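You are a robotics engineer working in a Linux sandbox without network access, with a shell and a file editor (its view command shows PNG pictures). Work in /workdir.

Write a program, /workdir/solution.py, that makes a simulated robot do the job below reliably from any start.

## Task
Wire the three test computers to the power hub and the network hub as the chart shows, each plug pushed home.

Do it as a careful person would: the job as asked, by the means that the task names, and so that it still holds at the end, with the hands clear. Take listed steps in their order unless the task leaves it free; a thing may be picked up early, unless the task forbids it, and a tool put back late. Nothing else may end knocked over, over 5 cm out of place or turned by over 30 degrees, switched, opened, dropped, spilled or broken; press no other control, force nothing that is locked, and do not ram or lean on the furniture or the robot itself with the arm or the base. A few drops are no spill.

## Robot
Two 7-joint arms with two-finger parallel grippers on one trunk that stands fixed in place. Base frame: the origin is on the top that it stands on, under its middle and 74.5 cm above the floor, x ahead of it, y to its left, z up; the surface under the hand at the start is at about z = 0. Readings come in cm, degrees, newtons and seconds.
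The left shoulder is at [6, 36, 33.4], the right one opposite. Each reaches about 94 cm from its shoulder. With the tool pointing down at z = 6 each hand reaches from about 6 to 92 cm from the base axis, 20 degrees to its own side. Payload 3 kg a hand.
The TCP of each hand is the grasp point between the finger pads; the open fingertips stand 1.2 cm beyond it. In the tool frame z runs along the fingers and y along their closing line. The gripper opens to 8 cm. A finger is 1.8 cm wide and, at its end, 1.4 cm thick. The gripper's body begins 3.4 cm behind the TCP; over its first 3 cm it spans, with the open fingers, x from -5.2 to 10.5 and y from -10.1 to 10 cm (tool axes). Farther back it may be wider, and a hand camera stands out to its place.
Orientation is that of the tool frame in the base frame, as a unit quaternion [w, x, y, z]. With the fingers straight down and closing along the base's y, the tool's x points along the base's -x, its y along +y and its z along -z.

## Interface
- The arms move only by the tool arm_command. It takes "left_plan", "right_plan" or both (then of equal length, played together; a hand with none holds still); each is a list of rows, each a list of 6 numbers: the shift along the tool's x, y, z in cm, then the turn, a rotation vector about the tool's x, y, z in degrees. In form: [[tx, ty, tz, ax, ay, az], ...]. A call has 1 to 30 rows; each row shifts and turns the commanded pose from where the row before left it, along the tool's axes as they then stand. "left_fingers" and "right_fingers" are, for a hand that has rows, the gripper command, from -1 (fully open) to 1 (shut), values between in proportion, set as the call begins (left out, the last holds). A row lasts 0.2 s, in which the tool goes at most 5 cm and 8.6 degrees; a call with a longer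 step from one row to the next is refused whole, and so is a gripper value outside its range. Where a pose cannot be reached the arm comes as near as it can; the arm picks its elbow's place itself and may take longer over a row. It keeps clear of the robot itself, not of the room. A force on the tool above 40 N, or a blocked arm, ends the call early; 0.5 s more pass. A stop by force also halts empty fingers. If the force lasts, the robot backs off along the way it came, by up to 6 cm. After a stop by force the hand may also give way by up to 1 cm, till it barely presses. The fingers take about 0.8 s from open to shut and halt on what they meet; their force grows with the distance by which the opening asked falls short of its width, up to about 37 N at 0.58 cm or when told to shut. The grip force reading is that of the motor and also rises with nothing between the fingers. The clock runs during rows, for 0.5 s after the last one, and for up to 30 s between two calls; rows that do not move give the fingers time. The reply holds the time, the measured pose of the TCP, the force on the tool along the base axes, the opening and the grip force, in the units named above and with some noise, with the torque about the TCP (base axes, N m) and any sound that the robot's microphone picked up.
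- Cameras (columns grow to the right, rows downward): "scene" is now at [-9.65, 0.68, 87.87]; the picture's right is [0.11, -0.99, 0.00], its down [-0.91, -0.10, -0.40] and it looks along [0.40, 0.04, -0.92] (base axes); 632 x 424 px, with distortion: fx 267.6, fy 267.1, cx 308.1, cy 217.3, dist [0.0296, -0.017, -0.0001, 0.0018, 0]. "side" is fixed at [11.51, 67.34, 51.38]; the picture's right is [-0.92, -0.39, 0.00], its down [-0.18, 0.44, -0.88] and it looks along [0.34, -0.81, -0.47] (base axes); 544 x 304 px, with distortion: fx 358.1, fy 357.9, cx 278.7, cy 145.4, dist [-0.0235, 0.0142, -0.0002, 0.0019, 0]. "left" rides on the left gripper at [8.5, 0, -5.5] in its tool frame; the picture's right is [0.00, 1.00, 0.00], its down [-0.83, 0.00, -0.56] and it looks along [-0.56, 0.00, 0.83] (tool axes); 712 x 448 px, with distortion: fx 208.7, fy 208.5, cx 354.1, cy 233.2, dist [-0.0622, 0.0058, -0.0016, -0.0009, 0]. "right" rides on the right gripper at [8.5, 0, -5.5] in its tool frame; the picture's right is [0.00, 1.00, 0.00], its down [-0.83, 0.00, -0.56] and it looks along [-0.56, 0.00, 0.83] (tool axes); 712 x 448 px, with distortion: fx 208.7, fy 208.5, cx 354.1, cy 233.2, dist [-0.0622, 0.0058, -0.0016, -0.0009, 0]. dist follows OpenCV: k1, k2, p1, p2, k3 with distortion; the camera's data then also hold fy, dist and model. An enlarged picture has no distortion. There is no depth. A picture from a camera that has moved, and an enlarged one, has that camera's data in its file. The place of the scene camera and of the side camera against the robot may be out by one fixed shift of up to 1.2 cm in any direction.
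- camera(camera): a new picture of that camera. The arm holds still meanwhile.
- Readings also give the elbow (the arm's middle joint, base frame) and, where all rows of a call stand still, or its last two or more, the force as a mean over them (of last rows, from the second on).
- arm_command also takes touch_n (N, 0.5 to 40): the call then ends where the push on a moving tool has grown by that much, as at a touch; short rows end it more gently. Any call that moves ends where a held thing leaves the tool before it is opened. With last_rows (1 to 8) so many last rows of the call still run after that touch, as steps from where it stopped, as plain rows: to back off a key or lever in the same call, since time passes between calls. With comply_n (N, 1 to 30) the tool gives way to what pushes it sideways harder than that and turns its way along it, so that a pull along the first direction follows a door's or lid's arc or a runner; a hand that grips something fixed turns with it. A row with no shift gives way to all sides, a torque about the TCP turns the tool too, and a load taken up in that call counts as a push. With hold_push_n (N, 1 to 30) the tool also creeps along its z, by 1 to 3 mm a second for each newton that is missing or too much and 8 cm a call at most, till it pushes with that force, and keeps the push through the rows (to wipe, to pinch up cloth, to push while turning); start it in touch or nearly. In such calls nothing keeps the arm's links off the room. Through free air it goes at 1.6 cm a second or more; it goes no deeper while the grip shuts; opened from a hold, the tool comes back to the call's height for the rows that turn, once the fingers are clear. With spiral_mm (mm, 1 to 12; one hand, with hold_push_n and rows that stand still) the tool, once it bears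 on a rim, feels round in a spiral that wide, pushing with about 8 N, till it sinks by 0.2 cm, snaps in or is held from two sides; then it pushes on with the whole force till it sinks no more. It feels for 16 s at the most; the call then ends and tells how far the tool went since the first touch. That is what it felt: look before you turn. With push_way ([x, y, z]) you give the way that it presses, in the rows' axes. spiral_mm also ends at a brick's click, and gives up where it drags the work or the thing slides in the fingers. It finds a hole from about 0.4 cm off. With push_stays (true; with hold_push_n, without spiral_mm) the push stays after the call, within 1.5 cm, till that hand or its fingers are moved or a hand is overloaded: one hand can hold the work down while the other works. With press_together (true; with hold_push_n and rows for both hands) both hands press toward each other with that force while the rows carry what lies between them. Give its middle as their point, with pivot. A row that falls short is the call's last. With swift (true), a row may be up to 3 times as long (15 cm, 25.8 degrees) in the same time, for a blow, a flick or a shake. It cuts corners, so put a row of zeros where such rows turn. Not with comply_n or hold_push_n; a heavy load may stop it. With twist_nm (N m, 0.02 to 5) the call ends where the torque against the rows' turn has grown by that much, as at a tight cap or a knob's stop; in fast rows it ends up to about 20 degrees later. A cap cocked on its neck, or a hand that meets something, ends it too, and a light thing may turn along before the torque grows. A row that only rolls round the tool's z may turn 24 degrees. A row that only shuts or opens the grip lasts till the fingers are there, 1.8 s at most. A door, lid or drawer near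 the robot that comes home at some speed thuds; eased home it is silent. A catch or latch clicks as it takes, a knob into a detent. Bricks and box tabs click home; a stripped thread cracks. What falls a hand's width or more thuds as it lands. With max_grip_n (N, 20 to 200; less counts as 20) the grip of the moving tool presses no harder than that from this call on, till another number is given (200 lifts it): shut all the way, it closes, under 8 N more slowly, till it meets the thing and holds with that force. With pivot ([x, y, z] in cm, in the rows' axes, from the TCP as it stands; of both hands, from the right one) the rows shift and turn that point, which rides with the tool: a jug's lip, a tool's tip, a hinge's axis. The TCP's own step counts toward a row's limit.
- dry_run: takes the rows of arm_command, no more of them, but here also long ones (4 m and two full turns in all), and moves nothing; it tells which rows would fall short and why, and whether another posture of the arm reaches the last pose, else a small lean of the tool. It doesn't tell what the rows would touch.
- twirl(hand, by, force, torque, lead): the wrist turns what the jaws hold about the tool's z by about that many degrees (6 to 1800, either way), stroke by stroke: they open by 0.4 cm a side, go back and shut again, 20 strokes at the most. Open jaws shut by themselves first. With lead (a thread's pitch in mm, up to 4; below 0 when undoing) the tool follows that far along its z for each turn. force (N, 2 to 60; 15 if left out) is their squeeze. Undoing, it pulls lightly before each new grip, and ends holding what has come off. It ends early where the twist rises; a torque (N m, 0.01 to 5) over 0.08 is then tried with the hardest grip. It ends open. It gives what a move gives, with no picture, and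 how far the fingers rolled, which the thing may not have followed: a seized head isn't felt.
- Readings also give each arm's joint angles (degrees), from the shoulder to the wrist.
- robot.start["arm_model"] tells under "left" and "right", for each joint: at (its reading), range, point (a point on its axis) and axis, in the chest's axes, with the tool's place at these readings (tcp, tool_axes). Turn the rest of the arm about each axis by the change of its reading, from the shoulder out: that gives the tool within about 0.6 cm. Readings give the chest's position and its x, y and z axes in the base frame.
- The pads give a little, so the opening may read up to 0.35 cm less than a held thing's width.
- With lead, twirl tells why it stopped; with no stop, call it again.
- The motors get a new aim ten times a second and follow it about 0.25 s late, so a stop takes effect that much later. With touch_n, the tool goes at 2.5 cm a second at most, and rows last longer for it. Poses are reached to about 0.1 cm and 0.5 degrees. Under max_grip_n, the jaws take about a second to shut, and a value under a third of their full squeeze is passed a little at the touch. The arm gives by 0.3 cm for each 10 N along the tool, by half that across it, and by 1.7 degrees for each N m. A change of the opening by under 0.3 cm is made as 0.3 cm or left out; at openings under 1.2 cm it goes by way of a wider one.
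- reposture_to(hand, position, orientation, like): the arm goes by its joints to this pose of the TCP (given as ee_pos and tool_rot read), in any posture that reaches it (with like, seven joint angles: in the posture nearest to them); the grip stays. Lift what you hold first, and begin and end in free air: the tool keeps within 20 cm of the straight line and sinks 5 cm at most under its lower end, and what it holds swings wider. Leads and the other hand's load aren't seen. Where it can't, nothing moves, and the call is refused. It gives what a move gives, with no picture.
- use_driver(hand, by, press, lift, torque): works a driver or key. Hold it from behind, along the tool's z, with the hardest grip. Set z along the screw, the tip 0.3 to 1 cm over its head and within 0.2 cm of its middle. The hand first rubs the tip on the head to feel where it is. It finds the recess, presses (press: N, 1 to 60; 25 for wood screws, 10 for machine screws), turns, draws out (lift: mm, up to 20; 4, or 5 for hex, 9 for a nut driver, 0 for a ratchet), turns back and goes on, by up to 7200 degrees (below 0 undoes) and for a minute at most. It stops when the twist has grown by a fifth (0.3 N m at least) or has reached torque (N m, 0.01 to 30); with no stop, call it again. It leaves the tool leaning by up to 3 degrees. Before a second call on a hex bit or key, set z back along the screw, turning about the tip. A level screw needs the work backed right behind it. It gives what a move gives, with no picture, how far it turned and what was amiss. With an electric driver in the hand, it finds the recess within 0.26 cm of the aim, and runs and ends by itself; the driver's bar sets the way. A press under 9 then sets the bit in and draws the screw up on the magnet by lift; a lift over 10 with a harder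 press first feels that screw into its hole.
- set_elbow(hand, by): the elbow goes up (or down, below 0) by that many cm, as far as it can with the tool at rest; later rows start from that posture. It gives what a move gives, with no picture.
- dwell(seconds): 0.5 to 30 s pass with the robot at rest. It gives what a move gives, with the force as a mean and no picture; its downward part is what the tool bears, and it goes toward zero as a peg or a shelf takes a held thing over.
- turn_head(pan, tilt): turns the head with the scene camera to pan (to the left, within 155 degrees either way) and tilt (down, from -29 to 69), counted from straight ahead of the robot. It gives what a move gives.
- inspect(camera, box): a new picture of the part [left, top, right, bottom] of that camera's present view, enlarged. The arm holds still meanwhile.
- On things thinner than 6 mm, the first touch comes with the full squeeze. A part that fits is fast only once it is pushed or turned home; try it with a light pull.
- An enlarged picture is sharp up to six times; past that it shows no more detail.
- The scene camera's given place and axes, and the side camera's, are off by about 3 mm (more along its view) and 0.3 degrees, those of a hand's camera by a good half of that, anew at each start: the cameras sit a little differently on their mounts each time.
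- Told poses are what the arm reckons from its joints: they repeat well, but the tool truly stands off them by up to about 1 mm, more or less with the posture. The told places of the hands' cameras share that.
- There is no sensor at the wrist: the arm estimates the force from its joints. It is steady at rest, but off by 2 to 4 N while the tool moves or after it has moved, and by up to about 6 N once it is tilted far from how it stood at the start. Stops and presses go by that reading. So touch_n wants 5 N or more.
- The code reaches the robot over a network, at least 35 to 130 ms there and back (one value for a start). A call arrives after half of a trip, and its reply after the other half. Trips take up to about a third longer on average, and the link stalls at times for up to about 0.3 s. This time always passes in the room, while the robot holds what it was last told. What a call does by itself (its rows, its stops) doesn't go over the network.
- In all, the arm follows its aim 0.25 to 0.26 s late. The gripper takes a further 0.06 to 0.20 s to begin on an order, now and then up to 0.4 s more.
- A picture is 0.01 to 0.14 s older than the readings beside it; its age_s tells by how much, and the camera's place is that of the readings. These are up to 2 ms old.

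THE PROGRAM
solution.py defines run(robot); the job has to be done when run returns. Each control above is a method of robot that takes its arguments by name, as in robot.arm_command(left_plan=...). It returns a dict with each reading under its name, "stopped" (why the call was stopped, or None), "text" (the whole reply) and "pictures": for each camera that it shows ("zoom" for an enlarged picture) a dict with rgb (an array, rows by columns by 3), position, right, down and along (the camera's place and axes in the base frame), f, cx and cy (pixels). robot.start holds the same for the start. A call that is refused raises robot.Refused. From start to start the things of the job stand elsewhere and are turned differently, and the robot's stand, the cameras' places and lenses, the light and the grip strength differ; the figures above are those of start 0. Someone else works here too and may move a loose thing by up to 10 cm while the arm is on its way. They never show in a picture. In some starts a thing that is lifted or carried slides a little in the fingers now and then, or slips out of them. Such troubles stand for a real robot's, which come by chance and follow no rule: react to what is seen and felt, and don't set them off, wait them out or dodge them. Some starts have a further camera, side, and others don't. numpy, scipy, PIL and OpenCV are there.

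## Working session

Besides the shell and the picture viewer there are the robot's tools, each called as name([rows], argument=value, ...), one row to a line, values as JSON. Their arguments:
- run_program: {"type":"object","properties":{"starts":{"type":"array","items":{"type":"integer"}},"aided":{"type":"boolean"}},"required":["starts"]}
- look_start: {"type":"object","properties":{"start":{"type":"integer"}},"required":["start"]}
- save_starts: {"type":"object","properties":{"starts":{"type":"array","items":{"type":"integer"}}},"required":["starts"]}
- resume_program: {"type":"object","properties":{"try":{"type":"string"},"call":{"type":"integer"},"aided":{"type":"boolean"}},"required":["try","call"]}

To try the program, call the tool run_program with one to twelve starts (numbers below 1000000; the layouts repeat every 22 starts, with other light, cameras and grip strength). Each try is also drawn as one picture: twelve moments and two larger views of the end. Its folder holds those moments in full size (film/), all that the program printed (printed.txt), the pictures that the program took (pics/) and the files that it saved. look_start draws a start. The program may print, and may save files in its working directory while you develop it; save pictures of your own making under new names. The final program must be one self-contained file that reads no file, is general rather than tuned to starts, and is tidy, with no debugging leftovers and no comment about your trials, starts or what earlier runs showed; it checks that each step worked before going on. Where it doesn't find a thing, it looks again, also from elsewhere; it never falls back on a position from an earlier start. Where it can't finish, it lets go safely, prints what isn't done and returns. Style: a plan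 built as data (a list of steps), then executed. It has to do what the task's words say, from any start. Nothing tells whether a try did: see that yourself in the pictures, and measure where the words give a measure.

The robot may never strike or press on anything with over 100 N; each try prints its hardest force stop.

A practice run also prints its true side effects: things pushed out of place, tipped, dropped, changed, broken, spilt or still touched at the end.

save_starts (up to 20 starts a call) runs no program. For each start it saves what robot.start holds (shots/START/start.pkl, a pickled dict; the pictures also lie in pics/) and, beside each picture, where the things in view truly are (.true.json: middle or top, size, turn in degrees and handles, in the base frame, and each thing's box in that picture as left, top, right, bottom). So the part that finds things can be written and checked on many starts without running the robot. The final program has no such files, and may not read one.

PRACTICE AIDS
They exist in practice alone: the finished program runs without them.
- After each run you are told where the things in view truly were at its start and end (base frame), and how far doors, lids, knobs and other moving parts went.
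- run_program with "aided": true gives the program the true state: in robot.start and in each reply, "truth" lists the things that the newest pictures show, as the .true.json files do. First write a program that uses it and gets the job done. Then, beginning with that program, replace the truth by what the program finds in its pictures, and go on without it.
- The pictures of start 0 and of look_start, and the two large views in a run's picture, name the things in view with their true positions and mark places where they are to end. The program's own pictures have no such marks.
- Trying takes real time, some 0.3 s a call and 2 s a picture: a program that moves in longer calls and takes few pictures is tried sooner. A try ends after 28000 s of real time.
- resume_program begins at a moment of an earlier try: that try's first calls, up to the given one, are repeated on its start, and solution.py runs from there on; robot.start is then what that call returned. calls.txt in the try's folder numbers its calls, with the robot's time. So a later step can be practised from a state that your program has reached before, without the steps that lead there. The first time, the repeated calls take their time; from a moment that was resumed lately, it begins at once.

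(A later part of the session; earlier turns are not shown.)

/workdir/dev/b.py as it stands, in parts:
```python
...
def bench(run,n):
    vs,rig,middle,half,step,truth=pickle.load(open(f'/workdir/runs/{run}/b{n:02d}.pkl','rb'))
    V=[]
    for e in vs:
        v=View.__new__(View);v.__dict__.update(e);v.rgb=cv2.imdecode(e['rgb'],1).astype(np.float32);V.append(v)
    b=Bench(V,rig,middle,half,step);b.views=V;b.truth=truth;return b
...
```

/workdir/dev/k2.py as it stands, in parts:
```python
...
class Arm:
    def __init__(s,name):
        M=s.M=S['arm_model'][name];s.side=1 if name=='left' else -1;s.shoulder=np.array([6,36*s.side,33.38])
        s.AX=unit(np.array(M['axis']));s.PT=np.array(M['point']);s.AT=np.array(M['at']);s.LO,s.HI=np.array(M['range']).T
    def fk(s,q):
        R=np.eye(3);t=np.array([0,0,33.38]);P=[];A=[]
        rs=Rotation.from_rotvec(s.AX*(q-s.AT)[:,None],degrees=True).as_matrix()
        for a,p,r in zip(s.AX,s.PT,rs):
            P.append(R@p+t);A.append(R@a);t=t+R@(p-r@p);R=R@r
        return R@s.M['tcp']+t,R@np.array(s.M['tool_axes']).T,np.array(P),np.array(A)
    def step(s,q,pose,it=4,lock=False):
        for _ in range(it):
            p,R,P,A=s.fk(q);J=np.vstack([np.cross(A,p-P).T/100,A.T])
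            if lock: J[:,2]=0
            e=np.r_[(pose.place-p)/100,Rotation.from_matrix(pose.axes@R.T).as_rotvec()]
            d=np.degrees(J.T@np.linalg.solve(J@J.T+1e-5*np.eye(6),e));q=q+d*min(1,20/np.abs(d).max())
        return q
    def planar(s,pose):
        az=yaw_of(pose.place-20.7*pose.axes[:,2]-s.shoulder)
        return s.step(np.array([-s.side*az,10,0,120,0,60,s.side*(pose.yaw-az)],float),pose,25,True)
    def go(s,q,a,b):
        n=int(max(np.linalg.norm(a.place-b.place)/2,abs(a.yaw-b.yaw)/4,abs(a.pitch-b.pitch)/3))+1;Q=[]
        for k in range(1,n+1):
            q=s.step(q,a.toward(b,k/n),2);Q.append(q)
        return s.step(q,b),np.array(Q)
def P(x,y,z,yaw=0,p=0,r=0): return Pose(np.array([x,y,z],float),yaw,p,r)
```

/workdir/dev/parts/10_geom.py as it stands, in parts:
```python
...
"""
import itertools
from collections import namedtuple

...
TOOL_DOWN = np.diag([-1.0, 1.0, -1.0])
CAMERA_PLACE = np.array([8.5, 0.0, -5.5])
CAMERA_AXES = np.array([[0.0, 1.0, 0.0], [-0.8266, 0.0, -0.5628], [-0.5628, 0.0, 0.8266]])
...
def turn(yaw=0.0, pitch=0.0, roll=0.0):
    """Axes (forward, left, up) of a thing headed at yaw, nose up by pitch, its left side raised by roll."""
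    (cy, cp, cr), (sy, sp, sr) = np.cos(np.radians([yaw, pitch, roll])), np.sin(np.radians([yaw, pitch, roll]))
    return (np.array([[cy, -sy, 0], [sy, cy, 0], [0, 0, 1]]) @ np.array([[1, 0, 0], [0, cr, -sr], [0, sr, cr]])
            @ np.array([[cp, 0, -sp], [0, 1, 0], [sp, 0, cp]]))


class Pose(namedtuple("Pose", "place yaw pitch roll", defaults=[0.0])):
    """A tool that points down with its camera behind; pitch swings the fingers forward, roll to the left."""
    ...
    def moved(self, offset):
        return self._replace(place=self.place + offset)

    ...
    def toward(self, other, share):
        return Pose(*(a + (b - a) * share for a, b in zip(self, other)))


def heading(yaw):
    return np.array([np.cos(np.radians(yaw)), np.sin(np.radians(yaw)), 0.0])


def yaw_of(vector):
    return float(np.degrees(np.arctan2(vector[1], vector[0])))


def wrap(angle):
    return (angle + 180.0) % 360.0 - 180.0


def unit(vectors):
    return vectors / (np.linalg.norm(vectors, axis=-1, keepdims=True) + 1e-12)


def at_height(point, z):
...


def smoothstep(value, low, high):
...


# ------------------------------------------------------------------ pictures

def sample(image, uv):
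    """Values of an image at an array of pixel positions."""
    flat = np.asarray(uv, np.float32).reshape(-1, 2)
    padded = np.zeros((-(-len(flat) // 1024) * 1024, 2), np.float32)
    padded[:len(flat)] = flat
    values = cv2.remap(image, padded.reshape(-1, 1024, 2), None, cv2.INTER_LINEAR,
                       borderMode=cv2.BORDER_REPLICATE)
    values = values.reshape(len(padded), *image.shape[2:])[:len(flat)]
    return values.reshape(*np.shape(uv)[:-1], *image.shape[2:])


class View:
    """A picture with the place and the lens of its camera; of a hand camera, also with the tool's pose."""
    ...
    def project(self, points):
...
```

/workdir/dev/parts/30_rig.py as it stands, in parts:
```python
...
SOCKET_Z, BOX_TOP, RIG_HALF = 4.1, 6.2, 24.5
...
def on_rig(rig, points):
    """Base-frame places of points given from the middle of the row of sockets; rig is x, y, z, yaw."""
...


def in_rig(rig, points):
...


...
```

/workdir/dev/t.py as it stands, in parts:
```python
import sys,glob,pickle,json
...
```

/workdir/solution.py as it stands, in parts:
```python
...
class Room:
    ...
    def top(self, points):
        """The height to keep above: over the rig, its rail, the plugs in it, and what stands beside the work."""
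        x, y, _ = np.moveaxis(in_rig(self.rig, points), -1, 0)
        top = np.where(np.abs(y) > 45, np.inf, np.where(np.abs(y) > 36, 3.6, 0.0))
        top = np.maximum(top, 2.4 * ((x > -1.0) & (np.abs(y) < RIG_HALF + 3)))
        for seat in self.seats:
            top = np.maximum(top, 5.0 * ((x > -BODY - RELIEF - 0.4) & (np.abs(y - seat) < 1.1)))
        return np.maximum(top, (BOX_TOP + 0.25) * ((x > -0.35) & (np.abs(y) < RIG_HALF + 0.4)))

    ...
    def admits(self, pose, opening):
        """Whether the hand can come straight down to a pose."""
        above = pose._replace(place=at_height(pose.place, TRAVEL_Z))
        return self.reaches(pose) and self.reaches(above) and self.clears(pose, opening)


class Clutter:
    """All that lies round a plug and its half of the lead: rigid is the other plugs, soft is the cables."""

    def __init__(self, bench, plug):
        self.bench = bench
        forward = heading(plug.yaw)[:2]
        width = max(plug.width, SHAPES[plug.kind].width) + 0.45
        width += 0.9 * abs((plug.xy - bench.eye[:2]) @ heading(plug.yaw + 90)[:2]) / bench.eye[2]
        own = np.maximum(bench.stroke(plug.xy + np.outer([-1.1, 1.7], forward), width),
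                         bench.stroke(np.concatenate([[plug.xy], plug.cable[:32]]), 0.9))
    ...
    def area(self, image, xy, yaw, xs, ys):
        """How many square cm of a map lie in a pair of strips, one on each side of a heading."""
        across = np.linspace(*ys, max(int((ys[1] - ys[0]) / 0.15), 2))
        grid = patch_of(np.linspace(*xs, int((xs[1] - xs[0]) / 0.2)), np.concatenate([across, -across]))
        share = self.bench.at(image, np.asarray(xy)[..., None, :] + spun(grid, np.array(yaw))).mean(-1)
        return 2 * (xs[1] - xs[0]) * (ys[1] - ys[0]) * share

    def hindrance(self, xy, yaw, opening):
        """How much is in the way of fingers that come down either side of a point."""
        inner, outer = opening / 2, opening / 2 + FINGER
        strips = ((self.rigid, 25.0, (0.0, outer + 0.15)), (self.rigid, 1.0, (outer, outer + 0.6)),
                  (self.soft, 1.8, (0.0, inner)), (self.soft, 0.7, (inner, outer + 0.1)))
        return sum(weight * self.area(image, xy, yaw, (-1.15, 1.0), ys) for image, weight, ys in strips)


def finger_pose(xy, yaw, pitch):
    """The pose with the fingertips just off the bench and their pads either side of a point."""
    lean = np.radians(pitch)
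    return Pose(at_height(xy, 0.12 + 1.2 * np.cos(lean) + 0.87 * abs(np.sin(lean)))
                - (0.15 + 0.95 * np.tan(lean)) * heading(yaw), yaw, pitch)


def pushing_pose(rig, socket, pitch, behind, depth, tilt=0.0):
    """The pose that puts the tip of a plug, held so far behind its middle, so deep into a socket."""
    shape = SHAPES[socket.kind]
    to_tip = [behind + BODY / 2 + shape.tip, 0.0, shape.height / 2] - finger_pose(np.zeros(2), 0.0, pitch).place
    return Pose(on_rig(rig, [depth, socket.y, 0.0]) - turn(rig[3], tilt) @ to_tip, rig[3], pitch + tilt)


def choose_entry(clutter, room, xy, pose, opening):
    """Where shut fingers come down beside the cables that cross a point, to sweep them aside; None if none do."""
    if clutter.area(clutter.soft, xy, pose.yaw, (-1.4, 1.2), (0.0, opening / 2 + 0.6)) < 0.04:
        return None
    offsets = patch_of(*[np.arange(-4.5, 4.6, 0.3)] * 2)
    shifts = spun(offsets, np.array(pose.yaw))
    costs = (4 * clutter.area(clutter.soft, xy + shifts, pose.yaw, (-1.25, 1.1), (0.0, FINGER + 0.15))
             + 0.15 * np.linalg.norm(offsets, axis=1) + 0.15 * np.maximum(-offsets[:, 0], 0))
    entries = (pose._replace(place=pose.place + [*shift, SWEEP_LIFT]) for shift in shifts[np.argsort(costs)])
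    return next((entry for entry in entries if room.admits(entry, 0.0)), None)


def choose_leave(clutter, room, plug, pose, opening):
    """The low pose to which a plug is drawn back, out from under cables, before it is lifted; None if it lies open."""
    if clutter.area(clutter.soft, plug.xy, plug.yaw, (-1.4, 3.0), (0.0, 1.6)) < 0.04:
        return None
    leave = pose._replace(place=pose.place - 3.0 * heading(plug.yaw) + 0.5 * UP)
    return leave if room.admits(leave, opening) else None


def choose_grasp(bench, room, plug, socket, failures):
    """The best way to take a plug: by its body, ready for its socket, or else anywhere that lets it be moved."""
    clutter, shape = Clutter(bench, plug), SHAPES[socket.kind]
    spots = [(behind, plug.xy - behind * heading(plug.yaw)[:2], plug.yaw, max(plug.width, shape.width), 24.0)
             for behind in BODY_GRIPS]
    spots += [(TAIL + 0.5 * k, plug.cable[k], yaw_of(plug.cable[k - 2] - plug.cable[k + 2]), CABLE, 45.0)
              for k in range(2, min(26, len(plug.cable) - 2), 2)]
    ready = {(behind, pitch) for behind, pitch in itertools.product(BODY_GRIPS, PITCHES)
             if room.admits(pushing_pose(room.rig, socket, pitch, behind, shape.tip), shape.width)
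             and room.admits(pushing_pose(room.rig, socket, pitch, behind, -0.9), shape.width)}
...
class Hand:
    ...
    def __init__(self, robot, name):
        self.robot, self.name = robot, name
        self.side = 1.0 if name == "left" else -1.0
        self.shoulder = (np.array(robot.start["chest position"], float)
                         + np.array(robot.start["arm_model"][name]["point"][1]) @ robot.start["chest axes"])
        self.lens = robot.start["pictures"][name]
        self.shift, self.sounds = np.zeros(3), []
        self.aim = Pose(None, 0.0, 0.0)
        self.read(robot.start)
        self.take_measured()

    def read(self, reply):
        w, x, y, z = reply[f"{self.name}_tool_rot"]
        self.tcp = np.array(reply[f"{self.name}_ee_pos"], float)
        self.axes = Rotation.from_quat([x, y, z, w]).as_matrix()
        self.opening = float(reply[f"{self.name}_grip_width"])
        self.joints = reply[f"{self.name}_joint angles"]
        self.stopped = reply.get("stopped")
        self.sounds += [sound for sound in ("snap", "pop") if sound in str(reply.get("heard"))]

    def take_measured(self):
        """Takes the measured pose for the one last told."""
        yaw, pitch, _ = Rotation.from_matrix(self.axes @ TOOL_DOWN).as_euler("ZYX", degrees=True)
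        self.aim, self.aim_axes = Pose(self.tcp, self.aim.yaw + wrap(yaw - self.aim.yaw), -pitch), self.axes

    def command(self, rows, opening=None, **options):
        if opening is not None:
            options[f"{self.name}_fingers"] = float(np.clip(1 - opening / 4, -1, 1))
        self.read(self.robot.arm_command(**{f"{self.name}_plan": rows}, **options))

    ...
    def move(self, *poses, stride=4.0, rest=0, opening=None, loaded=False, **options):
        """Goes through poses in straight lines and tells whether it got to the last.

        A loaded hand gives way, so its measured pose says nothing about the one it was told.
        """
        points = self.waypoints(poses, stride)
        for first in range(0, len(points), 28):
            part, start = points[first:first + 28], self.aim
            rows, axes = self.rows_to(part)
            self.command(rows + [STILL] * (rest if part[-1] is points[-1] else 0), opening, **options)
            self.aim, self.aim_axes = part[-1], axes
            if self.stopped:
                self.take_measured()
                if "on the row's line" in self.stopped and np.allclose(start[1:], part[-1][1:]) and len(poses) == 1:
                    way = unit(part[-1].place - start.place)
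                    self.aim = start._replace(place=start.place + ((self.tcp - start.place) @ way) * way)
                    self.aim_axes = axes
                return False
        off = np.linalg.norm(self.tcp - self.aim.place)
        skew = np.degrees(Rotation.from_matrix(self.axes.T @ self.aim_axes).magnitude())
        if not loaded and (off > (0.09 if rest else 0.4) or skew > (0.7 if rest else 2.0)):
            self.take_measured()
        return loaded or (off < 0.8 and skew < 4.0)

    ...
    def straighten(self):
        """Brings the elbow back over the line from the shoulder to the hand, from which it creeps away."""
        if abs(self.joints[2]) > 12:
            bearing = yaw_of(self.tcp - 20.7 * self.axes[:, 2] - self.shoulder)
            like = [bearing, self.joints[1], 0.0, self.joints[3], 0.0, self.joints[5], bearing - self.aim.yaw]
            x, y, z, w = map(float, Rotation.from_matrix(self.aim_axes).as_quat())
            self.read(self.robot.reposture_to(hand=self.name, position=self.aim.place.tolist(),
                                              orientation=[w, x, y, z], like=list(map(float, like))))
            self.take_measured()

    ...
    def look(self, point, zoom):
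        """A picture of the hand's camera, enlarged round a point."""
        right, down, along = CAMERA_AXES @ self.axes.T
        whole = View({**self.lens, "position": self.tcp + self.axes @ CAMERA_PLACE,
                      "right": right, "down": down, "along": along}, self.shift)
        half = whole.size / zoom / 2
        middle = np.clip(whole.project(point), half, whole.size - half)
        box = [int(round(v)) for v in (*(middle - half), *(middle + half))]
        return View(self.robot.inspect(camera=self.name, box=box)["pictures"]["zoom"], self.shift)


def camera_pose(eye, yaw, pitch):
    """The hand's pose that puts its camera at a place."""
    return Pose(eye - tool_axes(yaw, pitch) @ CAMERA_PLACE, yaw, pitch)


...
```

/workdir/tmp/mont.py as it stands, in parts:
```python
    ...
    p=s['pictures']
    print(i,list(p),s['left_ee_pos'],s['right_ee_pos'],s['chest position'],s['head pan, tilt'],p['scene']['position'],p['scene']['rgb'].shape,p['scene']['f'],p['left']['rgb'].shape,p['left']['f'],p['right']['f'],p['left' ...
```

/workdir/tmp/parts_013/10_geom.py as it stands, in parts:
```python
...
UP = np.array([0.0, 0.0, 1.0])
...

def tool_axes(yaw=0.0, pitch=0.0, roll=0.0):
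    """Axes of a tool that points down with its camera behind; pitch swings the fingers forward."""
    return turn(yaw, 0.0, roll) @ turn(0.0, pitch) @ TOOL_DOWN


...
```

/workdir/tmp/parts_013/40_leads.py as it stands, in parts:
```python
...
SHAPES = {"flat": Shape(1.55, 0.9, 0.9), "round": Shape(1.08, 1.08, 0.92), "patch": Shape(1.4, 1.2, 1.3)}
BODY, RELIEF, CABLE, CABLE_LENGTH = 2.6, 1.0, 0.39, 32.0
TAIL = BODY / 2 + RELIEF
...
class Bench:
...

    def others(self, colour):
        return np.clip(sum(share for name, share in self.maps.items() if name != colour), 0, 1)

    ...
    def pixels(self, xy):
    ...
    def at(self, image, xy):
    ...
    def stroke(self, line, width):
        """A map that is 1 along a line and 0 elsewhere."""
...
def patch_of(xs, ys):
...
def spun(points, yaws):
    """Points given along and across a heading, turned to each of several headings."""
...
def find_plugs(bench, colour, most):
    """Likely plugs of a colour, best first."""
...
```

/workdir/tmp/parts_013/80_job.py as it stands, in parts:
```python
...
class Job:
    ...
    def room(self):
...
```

```bash
cd /workdir; cat > dev/parts/50_grasp.py <<'E'


# ------------------------------------------------------------------ where the hand fits

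FINGER, TRAVEL_Z, SWEEP_LIFT = 1.45, 7.4, 1.22
UPPER_ARM, FOREARM, WRIST, FLANGE = 32.66, 39.3, 8.8, 20.7


def block(xs, ys, zs):
    return np.array(list(itertools.product(xs, ys, zs)), float)


HAND_UNDERSIDE = np.concatenate([block([-2.15, 0.0, 2.15], np.linspace(-10.3, 10.3, 21), [-3.4]),
                                 block([-2.15, 2.15], np.linspace(-10.3, 10.3, 11), [-5.5]),
                                 block([-5.4, -4.1, -2.9], [-1.9, 0.0, 1.9], [-4.4, -6.0]),
                                 block([7.5, 9.6], [-1.7, 0.0, 1.7], [-5.1]), block([11.0], [-1.7, 1.7], [-7.0])])
FINGER_OUTLINE = np.concatenate([block([-0.9, 0.9], [0.0, FINGER], [1.2, 0.3, -0.5, -1.0]),
                                 block([-1.05, 1.05], [2.7], [-2.1])])


class Room:
    """What a hand has to keep clear of, and what its arm reaches with the elbow up."""

    def __init__(self, hand, seated):
        self.rig, self.shoulder, self.side = hand.rig, hand.shoulder, hand.side
        self.seats = [socket.y for socket in seated]

    def top(self, points):
        """The height to keep above: over the rig, its rail, the plugs in it, and what stands beside the work."""
        x, y, _ = np.moveaxis(in_rig(self.rig, points), -1, 0)
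        top = np.where(np.abs(y) > 45, np.inf, np.where(np.abs(y) > 36, 3.6, 0.0))
        top = np.maximum(top, 2.4 * ((x > -1.0) & (np.abs(y) < RIG_HALF + 3)))
        for seat in self.seats:
            top = np.maximum(top, 5.0 * ((x > -BODY - RELIEF - 0.4) & (np.abs(y - seat) < 1.1)))
        return np.maximum(top, (BOX_TOP + 0.25) * ((x > -0.35) & (np.abs(y) < RIG_HALF + 0.4)))

    def clears(self, pose, opening):
        axes, finger = pose.axes, FINGER_OUTLINE + [0, opening / 2, 0]
        points = pose.place + np.concatenate([HAND_UNDERSIDE, finger, finger * [1, -1, 1]]) @ axes.T
        return bool((points[:, 2] > self.top(points)).all() and points[:len(HAND_UNDERSIDE), 2].min() > 1.5
                    and abs(in_rig(self.rig, pose.place - FLANGE * axes[:, 2])[1]) < 39)

    def reaches(self, pose):
        """Whether the arm stays clear of its joints' stops, and its wrist well bent, at a pose."""
        along = pose.axes[:, 2]
        flange = pose.place - FLANGE * along - self.shoulder
        forearm = level = unit(at_height(flange, 0.0))
        for _ in range(3):
            out = unit(forearm - (forearm @ along) * along)
            wrist = flange - WRIST * out
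            span, level = np.linalg.norm(wrist), unit(at_height(wrist, 0.0))
            if not 24.5 < span < 69.5:
                return False
            slope = (np.arcsin(wrist[2] / span)
                     - np.arccos((FOREARM ** 2 + span ** 2 - UPPER_ARM ** 2) / (2 * FOREARM * span)))
            elbow = self.shoulder + wrist - FOREARM * (np.cos(slope) * level + np.sin(slope) * UP)
            slope -= np.radians(12.1)
            forearm = np.cos(slope) * level + np.sin(slope) * UP
        bend = np.degrees(slope - np.arctan2(along[2], along @ level))
        twist = self.side * (pose.yaw - yaw_of(out))
        return bend > 16 and -190 < twist < 104 and in_rig(self.rig, elbow)[1] > -37

    def admits(self, pose, opening):
        """Whether the hand can come straight down to a pose."""
        return self.reaches(pose) and self.clears(pose, opening) and self.reaches(pose.at(TRAVEL_Z))


class Clutter:
    """All that lies round a plug and its half of the lead: rigid is the other plugs, soft is the cables."""

    def __init__(self, bench, plug):
        self.bench = bench
        forward = heading(plug.yaw)[:2]
        width = max(plug.width, SHAPES[plug.kind].width) + 0.45
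        width += 0.9 * abs((plug.xy - bench.eye[:2]) @ heading(plug.yaw + 90)[:2]) / bench.eye[2]
        own = np.maximum(bench.stroke(plug.xy + np.outer([-1.1, 1.7], forward), width),
                         bench.stroke(np.concatenate([[plug.xy], plug.cable[:32]]), 0.9))
        tip = bench.stroke(plug.xy + np.outer([1.5, 2.1], forward), width)
        lying = np.maximum(bench.maps[plug.colour] * (1 - own), bench.others(plug.colour) * (1 - tip))
        self.rigid = np.zeros_like(own)
        for other in bench.plugs:
            if other.score > 0.55 and other.width > 0.8 and np.linalg.norm(other.xy - plug.xy) > 0.9:
                self.rigid = np.maximum(self.rigid, self.outline(other))
        self.soft = (smoothstep(lying, 0.35, 0.7) * (1 - self.rigid)).astype(np.float32)

    def outline(self, plug):
        shape = SHAPES[plug.kind]
        front, half = BODY / 2 + shape.tip, shape.width / 2
        corners = np.array([[front, half], [front, -half], [-1.3, -half], [-1.9, 0.0], [-1.3, half]])
        corners = np.round(self.bench.pixels(plug.xy + spun(corners, np.array(plug.yaw)))).astype(np.int32)
        return cv2.fillPoly(np.zeros(self.bench.seen.shape, np.float32), [corners], 1.0)

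    def area(self, image, xy, yaw, xs, ys):
        """How many square cm of a map lie in a pair of strips, one on each side of a heading."""
        across = np.linspace(*ys, max(int((ys[1] - ys[0]) / 0.15), 2))
        grid = patch_of(np.linspace(*xs, int((xs[1] - xs[0]) / 0.2)), np.concatenate([across, -across]))
        share = self.bench.at(image, np.asarray(xy)[..., None, :] + spun(grid, np.array(yaw))).mean(-1)
        return 2 * (xs[1] - xs[0]) * (ys[1] - ys[0]) * share

    def hindrance(self, xy, yaw, opening):
        """How much is in the way of fingers that come down either side of a point."""
        inner, outer = opening / 2, opening / 2 + FINGER
        strips = ((self.rigid, 25.0, (0.0, outer + 0.15)), (self.rigid, 1.0, (outer, outer + 0.6)),
                  (self.soft, 1.8, (0.0, inner)), (self.soft, 0.7, (inner, outer + 0.1)))
        return sum(weight * self.area(image, xy, yaw, (-1.15, 1.0), ys) for image, weight, ys in strips)


# ------------------------------------------------------------------ taking a plug

Hold = namedtuple("Hold", "behind xy yaw width most_skew most_lift")
Grasp = namedtuple("Grasp", "pose opening behind backward direct cost lift entry leave")
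BODY_GRIPS, PITCHES, ROLLS = (0.0, 0.7), (4, 12, 20, -4, -10, -16, -22, -30), (0, 5, 10)


def roll_lift(roll, opening):
    """How much higher rolled fingers take a plug, since the lower one has to stay off the bench."""
    return (opening / 2 + FINGER - 0.7) * abs(np.sin(np.radians(roll)))


def finger_pose(xy, yaw, pitch, roll=0.0, opening=0.0):
    """The pose with the fingertips just off the bench and their pads either side of a point."""
    lean = np.radians(pitch)
    above = 1.2 * np.cos(lean) + 0.87 * abs(np.sin(lean)) - 0.43 + roll_lift(roll, opening)
    axis = at_height(xy, 0.55 + 0.7 * abs(np.sin(np.radians(roll))))
    return Pose(axis + turn(yaw, 0.0, roll) @ [-0.15 - 0.95 * np.tan(lean), 0.0, above], yaw, pitch, roll)


def pushing_pose(rig, socket, pitch, behind, depth, tilt=0.0):
    """The pose that puts the tip of a plug, held so far behind its middle, so deep into a socket."""
    shape = SHAPES[socket.kind]
    to_tip = [behind + BODY / 2 + shape.tip, 0.0, shape.height / 2] - finger_pose(np.zeros(2), 0.0, pitch).place
    return Pose(on_rig(rig, [depth, socket.y, 0.0]) - turn(rig[3], tilt) @ to_tip, rig[3], pitch + tilt)


def holds_on(plug, kind):
    """The places at which the fingers can take a plug: its body, its relief and the cable behind it."""
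    forward, width = heading(plug.yaw)[:2], max(plug.width, SHAPES[kind].width)
    most_skew, most_lift = {"patch": (30.0, 0.45), "flat": (24.0, 0.33), "round": (24.0, 0.2)}[kind]
    holds = [Hold(behind, plug.xy - behind * forward, plug.yaw, width, most_skew, most_lift) for behind in BODY_GRIPS]
    holds.append(Hold(TAIL + 0.2, plug.xy - (TAIL + 0.2) * forward, plug.yaw, 0.7, 30.0, 0.17))
    return holds + [Hold(TAIL + 0.5 * k, plug.cable[k], yaw_of(plug.cable[k - 2] - plug.cable[k + 2]), CABLE, 36.0, 0.0)
                    for k in (2, 4, 6, 9, 12, 16, 20) if k < len(plug.cable) - 2]


def choose_entry(clutter, room, xy, pose, opening):
    """Where shut fingers come down beside the cables that cross a point, to sweep them aside; None if none do."""
    if clutter.area(clutter.soft, xy, pose.yaw, (-1.4, 1.2), (0.0, opening / 2 + 0.6)) < 0.04:
        return None
    offsets = patch_of(*[np.arange(-4.5, 4.6, 0.3)] * 2)
    shifts = spun(offsets, np.array(pose.yaw))
    costs = (4 * clutter.area(clutter.soft, xy + shifts, pose.yaw, (-1.25, 1.1), (0.0, FINGER + 0.15))
             + 0.15 * np.linalg.norm(offsets, axis=1) + 0.15 * np.maximum(-offsets[:, 0], 0))
    entries = (pose.moved([*shift, SWEEP_LIFT]) for shift in shifts[np.argsort(costs)])
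    return next((entry for entry in entries if room.admits(entry, 0.0)), None)


def choose_leave(clutter, room, plug, pose, opening):
    """The low pose to which a plug is drawn back, out from under cables, before it is lifted; None if it lies open."""
    if clutter.area(clutter.soft, plug.xy, plug.yaw, (-1.4, 3.0), (0.0, 1.6)) < 0.04:
        return None
    leave = pose.moved(0.5 * UP - 3.0 * heading(plug.yaw))
    return leave if room.admits(leave, opening) else None


def choose_grasp(bench, room, plug, socket, failures):
    """The best way to take a plug: by its body, ready for its socket, or else anywhere that lets it be moved."""
    clutter, shape = Clutter(bench, plug), SHAPES[socket.kind]
    ready = {(behind, pitch) for behind, pitch in itertools.product(BODY_GRIPS, PITCHES)
             if all(room.admits(pushing_pose(room.rig, socket, pitch, behind, depth), shape.width)
                    for depth in (-0.9, shape.tip))}
    options = []
    for hold in holds_on(plug, socket.kind):
        thin = hold.behind > TAIL
        trouble = 2.5 * sum(np.linalg.norm(hold.xy - failure) < 0.9 for failure in failures)
        trouble += 8 * thin * (1 - bench.at(bench.maps[plug.colour], hold.xy + patch_of(*[[-0.1, 0, 0.1]] * 2)).max())
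        for skew, half_turns in itertools.product(np.linspace(-1, 1, 7) * hold.most_skew, (-2, -1, 0, 1, 2)):
            yaw, backward = hold.yaw + skew + 180 * half_turns, half_turns % 2 == 1
            pitches = [pitch for pitch in PITCHES if abs(yaw) < 260 and room.reaches(finger_pose(hold.xy, yaw, pitch))]
            for play in (0.85, 0.55) if pitches else ():
                opening = hold.width / np.cos(np.radians(skew)) + 1.8 * abs(np.tan(np.radians(skew))) + play
                cost = (trouble + (skew / 24) ** 2 + 2 * (0.85 - play) + backward
                        + (1 + 2 * thin) * clutter.hindrance(hold.xy, yaw, opening))
                for pitch, roll in itertools.product(pitches, ROLLS):
                    direct, lift = (hold.behind, pitch) in ready and not backward, roll_lift(roll, opening)
                    if lift <= hold.most_lift:
                        total = (cost + 0.02 * abs(pitch - 4) + 3 * lift
                                 + (0.6 * hold.behind if direct else 3.5 + 0.25 * hold.behind))
                        roll *= -np.sign(wrap(yaw - room.rig[3]))
                        options.append((total, hold, (yaw, pitch, roll, opening), backward, direct, lift))
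    for cost, hold, angles, backward, direct, lift in sorted(options, key=lambda option: option[0]):
        pose, opening = finger_pose(hold.xy, *angles), angles[-1]
        halfway = pose.toward(pushing_pose(room.rig, socket, pose.pitch, hold.behind, 0.0), 0.5).at(TRAVEL_Z)
        if room.admits(pose, opening) and (not direct or room.reaches(halfway)):
            return Grasp(pose, opening, hold.behind, backward, direct, float(cost), lift,
                         choose_entry(clutter, room, hold.xy, pose, opening),
                         choose_leave(clutter, room, plug, pose, opening))
    return None


def choose_rest(bench, room, plug, grasp, side, failures):
    """The pose at which to let go so that a plug lies free, turned toward the rig, on that side of its other end."""
    rig, clutter = bench.rig, Clutter(bench, plug)
    here, other = (in_rig(rig, at_height(xy, 0.0))[:2] for xy in (grasp.pose.place, plug.partner.xy))
    spots = patch_of(np.arange(-20.0, -9.9, 1.0), np.arange(-30.0, 29.1, 1.0))
    xy = rig[:2] + spots @ turn(rig[3])[:2, :2].T
    gap, trail = side * (spots[:, 1] - other[1]), (-2.0 - max(grasp.behind, 3), -2.0)
    askew, options = wrap(grasp.pose.yaw + 180 * grasp.backward - rig[3]), []
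    for share in (0.0, 0.3, 0.6, 1.0):
        yaw, back = rig[3] + share * askew, grasp.behind * heading(share * askew)[:2]
        stretch = np.linalg.norm(spots - back - other + [TAIL, 0.0], axis=1) + grasp.behind
        costs = (2.5 * clutter.area(clutter.rigid, xy, yaw, (-2.5, 3.5), (0.0, 3.6))
                 + 0.6 * clutter.area(clutter.soft, xy, yaw, (-2.0, 3.0), (0.0, 2.8))
                 + clutter.area(clutter.rigid + 0.3 * clutter.soft, xy, yaw, trail, (0.0, 2.2))
                 + 0.2 * np.linalg.norm(spots - back - here, axis=1) + 0.15 * np.abs(spots[:, 0] + 12)
                 + 0.02 * abs(share * askew) + 0.5 * np.maximum(4 - gap, 0) + 0.08 * np.maximum(gap - 12, 0)
                 + 2.0 * np.maximum(stretch - 27, 0)
                 + sum(3.0 * (np.linalg.norm(xy - place, axis=1) < 2.5) for place in failures))
        options += [(cost, spot - grasp.behind * heading(yaw)[:2], grasp.pose.yaw - (1 - share) * askew)
                    for cost, spot in zip(costs, xy)]
    rests = (finger_pose(spot, yaw, grasp.pose.pitch) for _, spot, yaw in sorted(options, key=lambda option: option[0]))
    return next((rest for rest in rests if room.admits(rest, 2.5)), None)
E
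cat > tmp/k4.py <<'E'
import sys;sys.path.insert(0,'/workdir/dev')
from k2 import *
np.set_printoptions(precision=0,suppress=True)
rng=np.random.default_rng(0)
for name in ('left','right'):
    a=Arm(name);a.rig=np.array([42,-7,4.1,0.]);room=Room(a,[]);Q=[];bad=0
    for _ in range(1500):
        p=P(rng.uniform(22,44),rng.uniform(-42,26),rng.choice([1.5,7.4]),rng.uniform(-200,200),rng.choice(PITCHES),rng.choice([0,0,10,-10]))
        if room.reaches(p):
            q=a.planar(p);e=np.linalg.norm(a.fk(q)[0]-p.place)
            if e>0.05: bad+=1;print(p,q,e);continue
            Q.append(q)
    Q=np.array(Q);print(name,len(Q),bad,Q.min(0),Q.max(0))
    for y in range(24,-46,-6):
        print('%3d'%y,' | '.join(''.join('x' if room.admits(finger_pose([x,y],0,p),0) or (room.reaches(finger_pose([x,y],0,p)) and room.reaches(finger_pose([x,y],0,p).at(7.4))) else '.' for p in sorted(PITCHES)) for x in (24,28,32,36,40,44)))
E
python tmp/k4.py
```

```text
left 512 0 [  17.   -2.    0.   58.  -64.   17. -189.] [ 81.  70.   0. 168.  63.  86. 105.]
 24 ........ | x....... | xxx..... | xxx..... | xxxx.... | xxxx....
 18 x....... | xx...... | xxx..... | xxx..... | xxxx.... | xxxx....
 12 xx...... | xxx..... | xxx..... | xxxx.... | xxxx.... | xxxx....
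  6 xx...... | xxx..... | xxxx.... | xxxx.... | xxxx.... | xxxxx...
  0 xxx..... | xxxx.... | xxxx.... | xxxxx... | xxxxx... | xxxxx...
 -6 xxxx.... | xxxxx... | xxxxx... | xxxxx... | xxxxxx.. | xxxxxx..
-12 xxxxx... | xxxxxx.. | xxxxxx.. | xxxxxx.. | xxxxxx.. | xxxxxxx.
-18 xxxxxxx. | xxxxxxx. | xxxxxxxx | xxxxxxxx | xxxxxxxx | xxxxxxxx
-24 xxxxxxx. | xxxxxxx. | xxxxxxxx | xxxxxxxx | xxxxxxxx | .xxxxxxx
-30 xxxxxxxx | xxxxxxxx | xxxxxxxx | .xxxxxxx | ..xxxxxx | ....xxxx
-36 .xxxxxxx | ..xxxxxx | ....xxxx | ......xx | .......x | ........
-42 ........ | ........ | ........ | ........ | ........ | ........
right 458 0 [ -13.   -0.    0.   60.  -61.   17. -181.] [ 78.  64.   0. 167.  55.  91. 104.]
 24 xxxxxxx. | xxxxxxx. | xxxxxxxx | xxxxxxxx | xxxxxxxx | .xxxxxxx
 18 xxxxxxx. | xxxxxxx. | xxxxxxxx | xxxxxxxx | xxxxxxxx | xxxxxxxx
 12 xxxxx... | xxxxxx.. | xxxxxx.. | xxxxxx.. | xxxxxx.. | xxxxxxx.
  6 xxxx.... | xxxxx... | xxxxx... | xxxxx... | xxxxxx.. | xxxxxx..
  0 xxx..... | xxxx.... | xxxx.... | xxxxx... | xxxxx... | xxxxx...
 -6 xx...... | xxx..... | xxxx.... | xxxx.... | xxxx.... | xxxxx...
-12 xx...... | xxx..... | xxx..... | xxxx.... | xxxx.... | xxxx....
-18 x....... | xx...... | xxx..... | xxx..... | xxxx.... | xxxx....
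-24 ........ | x....... | xxx..... | xxx..... | xxxx.... | xxxx....
-30 ........ | x....... | xx...... | xxx..... | xxx..... | xxxx....
-36 ........ | x....... | xx...... | xxx..... | xxx..... | xxxx....
-42 ........ | x....... | xx...... | xxx..... | xxx..... | xxxx....
```

```bash
cd /workdir; cat > tmp/k5.py <<'E'
import sys;sys.path.insert(0,'/workdir/dev')
from k2 import *
from multiprocessing import Pool
np.set_printoptions(precision=0,suppress=True)
a=Arm('right')
def swivel(q):
    _,_,Pt,_=a.fk(q);s,e,w=Pt[1],Pt[3],Pt[5];n=unit(w-s);u=unit(UP-(UP@n)*n);l=np.cross(u,n)
    return np.degrees(np.arctan2((e-s)@l,(e-s)@u))
def seed(pose,sw):
    az=yaw_of(pose.place-a.shoulder)
    q=np.array([az+90,sw,-90,145,50,40,az-pose.yaw-40.]) if sw else np.array([az,10,0,140,0,40,az-pose.yaw])
    q=a.step(q,pose,15)
    for _ in range(40):
        p,R,Pt,A=a.fk(q);J=np.vstack([np.cross(A,p-Pt).T/100,A.T]);n=np.linalg.svd(J)[2][-1]
        s0=swivel(q);g=swivel(q+n*.5)-s0
        if abs(s0-sw)<.5:break
        q=a.step(q+n*np.clip(.5*(sw-s0)/g,-8,8),pose,2)
    return q
def trial(k):
    x,y,yaw,p,sw=k;sy=np.clip(y+(8 if y<-7 else -8),-29,15)
    path=[P(x,y,14,yaw,p),P(x,y,1.5,yaw,p),P(x,y,7.4,yaw,p),P(39,sy,7.4,0,p),P(41,sy,5.2,0,p),P(41,sy,9,0,p),P(36,-8,36,0,-25)]
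    q=seed(path[0],sw);Q=[q]
    for u,v in zip(path,path[1:]): q,t=a.go(q,u,v);Q+=list(t)
    Q=np.array(Q);E=np.array([a.fk(k)[2][3] for k in Q[::2]])
    if (Q[:,3]>171).any(): return '4'
    if (Q[:,6]>112).any() or (Q[:,6]<-200).any(): return '7'
    if (np.abs(Q[:,[0,2,4]])>160).any(): return '1'
    if E[:,1].min()<-43: return 'w'
    if np.hypot(E[:,0]+10,E[:,1]).min()<16: return 'p'
    if np.abs(np.diff(Q,axis=0)).max()>25: return 'j'
    return '.'
if __name__=='__main__':
  with Pool(4) as pool:
    for yaw in (0,-40,40):
      print('yaw',yaw,' x=28 / 36; per pitch -10,4,12,20: swivel 0,15,30,45')
      for y in range(18,-46,-9):
        K=[(x,y,yaw,p,sw) for x in (28,36) for p in (-10,4,12,20) for sw in (0,15,30,45)]
        r=''.join(pool.map(trial,K));print('%3d'%y,' '.join(r[i:i+4]+('  |' if i==12 else '') for i in range(0,32,4)))
E
nproc; time python tmp/k5.py
```

```text
2
yaw 0  x=28 / 36; per pitch -10,4,12,20: swivel 0,15,30,45
 18 ..pp ..pp ..wp ..wp  | ..wp ..wp ..wp ..wp
  9 .wpp .wpp ..pp 7.1p  | ...p ...p ..pp ..1p
  0 ..pp .wpp .w.p 7w.p  | .w.p .w.p .w.p 7w.p
 -9 .1.p .111 7111 7411  | .w.p .w.p 7w.p 7.1p
-18 414. 4444 4444 4444  | .1.. .1.p 71.p 74pp
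-27 4444 4444 4444 4444  | .... 44j. 4444 4444
-36 4444 4444 4444 4444  | .w.. 444. 4444 4444
-45 4444 4444 4444 4444  | .w.. 44j. 444. 4444
yaw -40  x=28 / 36; per pitch -10,4,12,20: swivel 0,15,30,45
 18 ..wp 7.wp 7.wp 77pp  | ..wp ..wp 7..p 7.pp
  9 .wpp 7.pp 7.wp 77wp  | ...p ..wp 7.wp 7.wp
  0 ..pp 7wpp 7.pp 7.1p  | .w.p ...p 7.1p 7.1p
 -9 .11p 7711 7111 7711  | .w.p ...p 7.wp 7.wp
-18 444. 4444 4444 4444  | .1.. .1.p 711p 771.
-27 4444 4444 4444 4444  | ..w. 44w. 444. 4444
-36 4444 4444 4444 4444  | ..w. 444. 4444 4444
-45 4444 4444 4444 4444  | .w.. 444. 4444 4444
yaw 40  x=28 / 36; per pitch -10,4,12,20: swivel 0,15,30,45
 18 ..pp .wpp .wpp .wpp  | ...p ...p .wpp .wpp
  9 .wpp ..pp ..pp 7.pp  | ...p .w.p ..pp ..pp
  0 ..pp ..pp ..pp 71pp  | .w.p ...p ...p ..pp
 -9 .1.p .111 4411 7111  | ...p ..pp ..pp 7ppp
-18 .11. 4444 4444 4444  | .1.. .1.p 41.p 11.p
-27 4444 4444 4444 4444  | .j.. 44j. 444. 4444
-36 4444 4444 4444 4444  | .w.. 444. 4444 4444
-45 4444 4444 4444 4444  | .w.. 44j. 44j. 44jj
real	0m7.379s
user	0m14.311s
sys	0m0.089s
```

```bash
cd /workdir; python - <<'E'
import re
f='dev/parts/50_grasp.py';s=open(f).read()
a=s.index('class Room:');b=s.index('    def top(self')
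s=s[:a]+'''class Room:
    """What a hand has to keep clear of, and where its arm can go next, or after it has passed through some poses."""

    def __init__(self, hand, seated, via=()):
        self.rig, self.arm, self.seats = hand.rig, hand.arm, [socket.y for socket in seated]
        self.joints, self.pose = hand.joints, hand.aim
        if via:
            self.joints, self.pose = self.arm.follow(self.joints, [self.pose, *via])[-1], via[-1]

'''+s[b:]
a=s.index('    def reaches(self, pose):');b=s.index('class Clutter')
s=s[:a]+'''    def admits(self, pose, opening):
        return self.arm.may_reach(pose) and self.clears(pose, opening)

    def passes(self, *poses):
        """Whether the arm can go through poses clear of its joints' stops, the head's post and the side wall."""
        course = self.arm.follow(self.joints, [self.pose, *poses])
        elbows = np.array([self.arm.frames(joints)[2][3] for joints in course[::2]])
        return (self.arm.within_range(course) and np.abs(in_rig(self.rig, elbows)[:, 1]).min(initial=0) < 99
                and in_rig(self.rig, elbows)[:, 1].min() > -37.5
                and np.linalg.norm(elbows[:, :2] - HEAD_POST, axis=1).min() > 17)


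'''+s[b:]
s=s.replace('''and np.abs(in_rig(self.rig, elbows)[:, 1]).min(initial=0) < 99
                and in_rig(self.rig, elbows)[:, 1].min() > -37.5
''','''and in_rig(self.rig, elbows)[:, 1].min() > -37.5
''')
s=s.replace('UPPER_ARM, FOREARM, WRIST, FLANGE = 32.66, 39.3, 8.8, 20.7\n','HEAD_POST = np.array([-10.0, 0.0])\n')
s=s.replace('if abs(yaw) < 260 and room.reaches(finger_pose(hold.xy, yaw, pitch))]','if room.arm.may_reach(finger_pose(hold.xy, yaw, pitch))]')
a=s.index('    for cost, hold, angles, backward, direct, lift in sorted');b=s.index('def choose_rest')
s=s[:a]+'''    barred = set()
    for cost, hold, angles, backward, direct, lift in sorted(options, key=lambda option: option[0]):
        pose, opening = finger_pose(hold.xy, *angles), angles[-1]
        sort = (hold.behind // 3, pose.yaw // 15, pose.pitch, direct)
        if sort not in barred and room.clears(pose, opening):
            entry = choose_entry(clutter, room, hold.xy, pose, opening)
            leave = choose_leave(clutter, room, plug, pose, opening)
            path = [pose.at(TRAVEL_Z + 1), entry or pose, pose, leave or pose, (leave or pose).at(TRAVEL_Z)]
            if direct:
                before, home = (pushing_pose(room.rig, socket, pose.pitch, hold.behind, depth) for depth in (-1, 1.5))
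                path += [before.at(TRAVEL_Z), before, home]
            if room.passes(*path, *retreat(room.rig, path[-1])):
                return Grasp(pose, opening, hold.behind, backward, direct, float(cost), lift, entry, leave)
            barred.add(sort)
    return None


'''+s[b:]
s=s.replace('''    return next((rest for rest in rests if room.admits(rest, 2.5)), None)''','''    rests = itertools.islice((rest for rest in rests if room.admits(rest, 2.5)), 150)
    return next((rest for rest in rests if room.passes(rest.at(4.0), rest, *retreat(rig, rest))), None)''')
s=s.replace('''def holds_on(''','''def retreat(rig, pose):
    """The way up from the work to where the hand may turn and travel freely."""
    return pose.at(TRAVEL_Z + 2), Pose(at_height(pose.place + 2 * heading(rig[3]), 20.0), pose.yaw, -10.0)


def holds_on(''')
open(f,'w').write(s)
E
cat > dev/parts/45_arm.py <<'E'


# ------------------------------------------------------------------ the arms

WRIST, FLANGE = 8.8, 20.7


def steps_between(poses, stride, degrees):
    """The poses on straight lines through given ones, at most a stride and so many degrees apart."""
    points = []
    for last, pose in zip(poses, poses[1:]):
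        turning = np.linalg.norm(np.subtract(pose[1:], last[1:]))
        count = int(np.ceil(max(np.linalg.norm(pose.place - last.place) / stride, turning / degrees, 1e-6)))
        points += [last.toward(pose, k / count) for k in range(1, count + 1)]
    return points


class Arm:
    """A model of an arm, which foretells how its joints go: each step is the least that moves the tool as told."""

    MARGINS = np.array([6.0, 6.0, 6.0, 3.5, 8.0, 8.0, 8.0])

    def __init__(self, start, name):
        model, chest = start["arm_model"][name], np.array(start["chest axes"], float)
        self.side = 1.0 if name == "left" else -1.0
        self.points = start["chest position"] + np.array(model["point"]) @ chest
        self.hinges, self.tool = unit(np.array(model["axis"]) @ chest), (np.array(model["tool_axes"]) @ chest).T
        self.tcp, self.shoulder = start["chest position"] + np.array(model["tcp"]) @ chest, self.points[1]
        self.at, self.range = np.array(model["at"]), np.array(model["range"]).T

    def frames(self, joints):
        """The tool's place and axes, and a point on each joint's axis with its direction."""
        turns = Rotation.from_rotvec(self.hinges * (joints - self.at)[:, None], degrees=True).as_matrix()
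        axes, origin, points, hinges = np.eye(3), np.zeros(3), [], []
        for point, hinge, spin in zip(self.points, self.hinges, turns):
            points.append(origin + axes @ point)
            hinges.append(axes @ hinge)
            axes = axes @ spin
            origin = points[-1] - axes @ point
        return origin + axes @ self.tcp, axes @ self.tool, np.array(points), np.array(hinges)

    def follow(self, joints, poses):
        """The joint angles, step by step, along straight lines through poses."""
        course = [np.asarray(joints, float)]
        for pose in steps_between(poses, 2.0, 4.0) + [poses[-1]]:
            tcp, axes, points, hinges = self.frames(course[-1])
            effect = np.vstack([np.cross(hinges, tcp - points).T / 100, hinges.T])
            miss = np.append((pose.place - tcp) / 100, np.cross(axes.T, pose.axes.T).sum(0) / 2)
            course.append(course[-1] + np.degrees(effect.T @ np.linalg.solve(effect @ effect.T + 1e-5 * np.eye(6), miss)))
        return np.array(course)

    def within_range(self, course):
        """Whether a course keeps off the stops and the stretched elbow, and has no sudden swing."""
        low, high = np.minimum(self.range[0] + self.MARGINS, course[0]), np.maximum(self.range[1] - self.MARGINS, course[0])
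        return bool(((course >= low) & (course <= high)).all() and course[:, 3].min() > 55
                    and np.abs(np.diff(course, axis=0)).max() < 25)

    def may_reach(self, pose):
        """A quick test that rules out what is plainly too near, too far or turned too far."""
        flange = pose.place - FLANGE * pose.axes[:, 2] - self.shoulder
        span = np.linalg.norm(flange - WRIST * unit(at_height(flange, 0.0)))
        return 22.5 < span < 70 and -205 < self.side * (pose.yaw - yaw_of(flange)) < 115

    def upright(self, pose, joints):
        """Joint angles like the given ones, but with the elbow over the line from the shoulder to the hand."""
        bearing = yaw_of(pose.place - FLANGE * pose.axes[:, 2] - self.shoulder)
        return [-self.side * bearing, joints[1], 0.0, joints[3], 0.0, joints[5], self.side * (pose.yaw - bearing)]
E
cat > dev/parts/70_hand.py <<'E'


# ------------------------------------------------------------------ the hands

STILL = [0.0] * 6


class Hand:
    """One hand: keeps the pose it was last told, moves it along straight lines and takes its pictures.

    rig is where the rig stands by this hand's own reckoning, shift how far its camera sits from its told place.
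    """

    def __init__(self, robot, name):
        self.robot, self.name, self.arm = robot, name, Arm(robot.start, name)
        self.lens = robot.start["pictures"][name]
        self.rig, self.shift, self.sounds = None, np.zeros(3), []
        self.aim = Pose(None, 0.0, 0.0)
        self.read(robot.start)
        self.take_measured()

    def read(self, reply):
        w, x, y, z = reply[f"{self.name}_tool_rot"]
        self.tcp = np.array(reply[f"{self.name}_ee_pos"], float)
        self.axes = Rotation.from_quat([x, y, z, w]).as_matrix()
        self.opening = float(reply[f"{self.name}_grip_width"])
        self.joints = np.array(reply[f"{self.name}_joint angles"], float)
        self.stopped = reply.get("stopped")
        self.sounds += [sound for sound in str(reply.get("heard")).split(", ") if sound in ("snap", "pop")]

    def take_measured(self):
        """Takes the measured pose for the one last told."""
        yaw, roll, pitch = Rotation.from_matrix(self.axes @ TOOL_DOWN).as_euler("ZXY", degrees=True)
        self.aim, self.aim_axes = Pose(self.tcp, self.aim.yaw + wrap(yaw - self.aim.yaw), -pitch, roll), self.axes

    def command(self, rows, opening=None, **options):
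        if opening is not None:
            options[f"{self.name}_fingers"] = float(np.clip(1 - opening / 4, -1, 1))
        self.read(self.robot.arm_command(**{f"{self.name}_plan": rows}, **options))

    def rows_to(self, points):
        rows, place, axes = [], self.aim.place, self.aim_axes
        for point in points:
            spin = Rotation.from_matrix(axes.T @ point.axes).as_rotvec(degrees=True)
            spin *= min(1.0, 8.4 / (np.linalg.norm(spin) + 1e-9))
            rows.append([float(v) for v in (*(axes.T @ (point.place - place)), *spin)])
            place, axes = point.place, axes @ Rotation.from_rotvec(spin, degrees=True).as_matrix()
        return rows, axes

    def move(self, *poses, stride=4.0, rest=0, opening=None, loaded=False, **options):
        """Goes through poses in straight lines and tells whether it got to the last.

        A loaded hand gives way, so its measured pose says nothing about the one it was told.
        """
        points = steps_between([self.aim, *poses], stride, 6.5)
        for first in range(0, len(points), 27):
            part, start = points[first:first + 27], self.aim
            rows, axes = self.rows_to(part)
            self.command(rows + [STILL] * (rest if part[-1] is points[-1] else 0), opening, **options)
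            self.aim, self.aim_axes = part[-1], axes
            if self.stopped:
                self.take_measured()
                if "on the row's line" in self.stopped and np.allclose(start[1:], part[-1][1:]) and len(poses) == 1:
                    way = unit(part[-1].place - start.place)
                    self.aim, self.aim_axes = start.moved(((self.tcp - start.place) @ way) * way), axes
                return False
        off = np.linalg.norm(self.tcp - self.aim.place)
        skew = np.degrees(Rotation.from_matrix(self.axes.T @ self.aim_axes).magnitude())
        if not loaded and (off > (0.09 if rest else 0.4) or skew > (0.7 if rest else 2.0)):
            self.take_measured()
        return loaded or (off < 0.8 and skew < 4.0)

    def shift_by(self, offset, **options):
        return self.move(self.aim.moved(offset), **options)

    def rise_to(self, z, **options):
        return self.aim.place[2] >= z or self.move(self.aim.at(z), **options)

    def straighten(self):
        """Brings the elbow back over the line from the shoulder to the hand, from which it creeps away."""
        if abs(self.joints[2]) > 12:
            x, y, z, w = map(float, Rotation.from_matrix(self.aim_axes).as_quat())
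            with contextlib.suppress(self.robot.Refused):
                self.read(self.robot.reposture_to(hand=self.name, position=self.aim.place.tolist(), orientation=[w, x, y, z],
                                                  like=list(map(float, self.arm.upright(self.aim, self.joints)))))
                self.take_measured()

    def park(self):
        """Goes up out of the other arm's way."""
        self.move(Pose(self.arm.shoulder + [40.0, 0.0, 40.0], 0.0, 30.0))

    def set_fingers(self, opening):
        self.command([STILL] * 4, opening)

    def look(self, point, zoom):
        """A picture of the hand's camera, enlarged round a point."""
        right, down, along = CAMERA_AXES @ self.axes.T
        whole = View({**self.lens, "position": self.tcp + self.axes @ CAMERA_PLACE,
                      "right": right, "down": down, "along": along}, self.shift)
        half = whole.size / zoom / 2
        middle = np.clip(whole.project(point), half, whole.size - half)
        box = [int(round(v)) for v in (*(middle - half), *(middle + half))]
        return View(self.robot.inspect(camera=self.name, box=box)["pictures"]["zoom"], self.shift)


def camera_pose(eye, yaw, pitch):
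    """The hand's pose that puts its camera at a place."""
    pose = Pose(eye, yaw, pitch)
    return pose.moved(-pose.axes @ CAMERA_PLACE)
E
python - <<'E'
def sub(f,a,b):
    s=open(f).read();assert a in s,(f,a);open(f,'w').write(s.replace(a,b,1))
sub('/workdir/dev/parts/10_geom.py','import itertools\n','import contextlib\nimport functools\nimport itertools\n')
sub('/workdir/dev/parts/40_leads.py','''    def others(self, colour):''','''    @functools.cached_property
    def plugs(self):
        return [plug for colour in self.maps for plug in find_plugs(self, colour, 10)]

    def others(self, colour):''')
E
grep -h heard runs/013_*/log.txt | sed 's/\[.*//; s/#[0-9]*//' | sort | uniq -c
```

```text
      2       heard pop 
      1       heard pop, pop, thud 
     45       heard snap 
```

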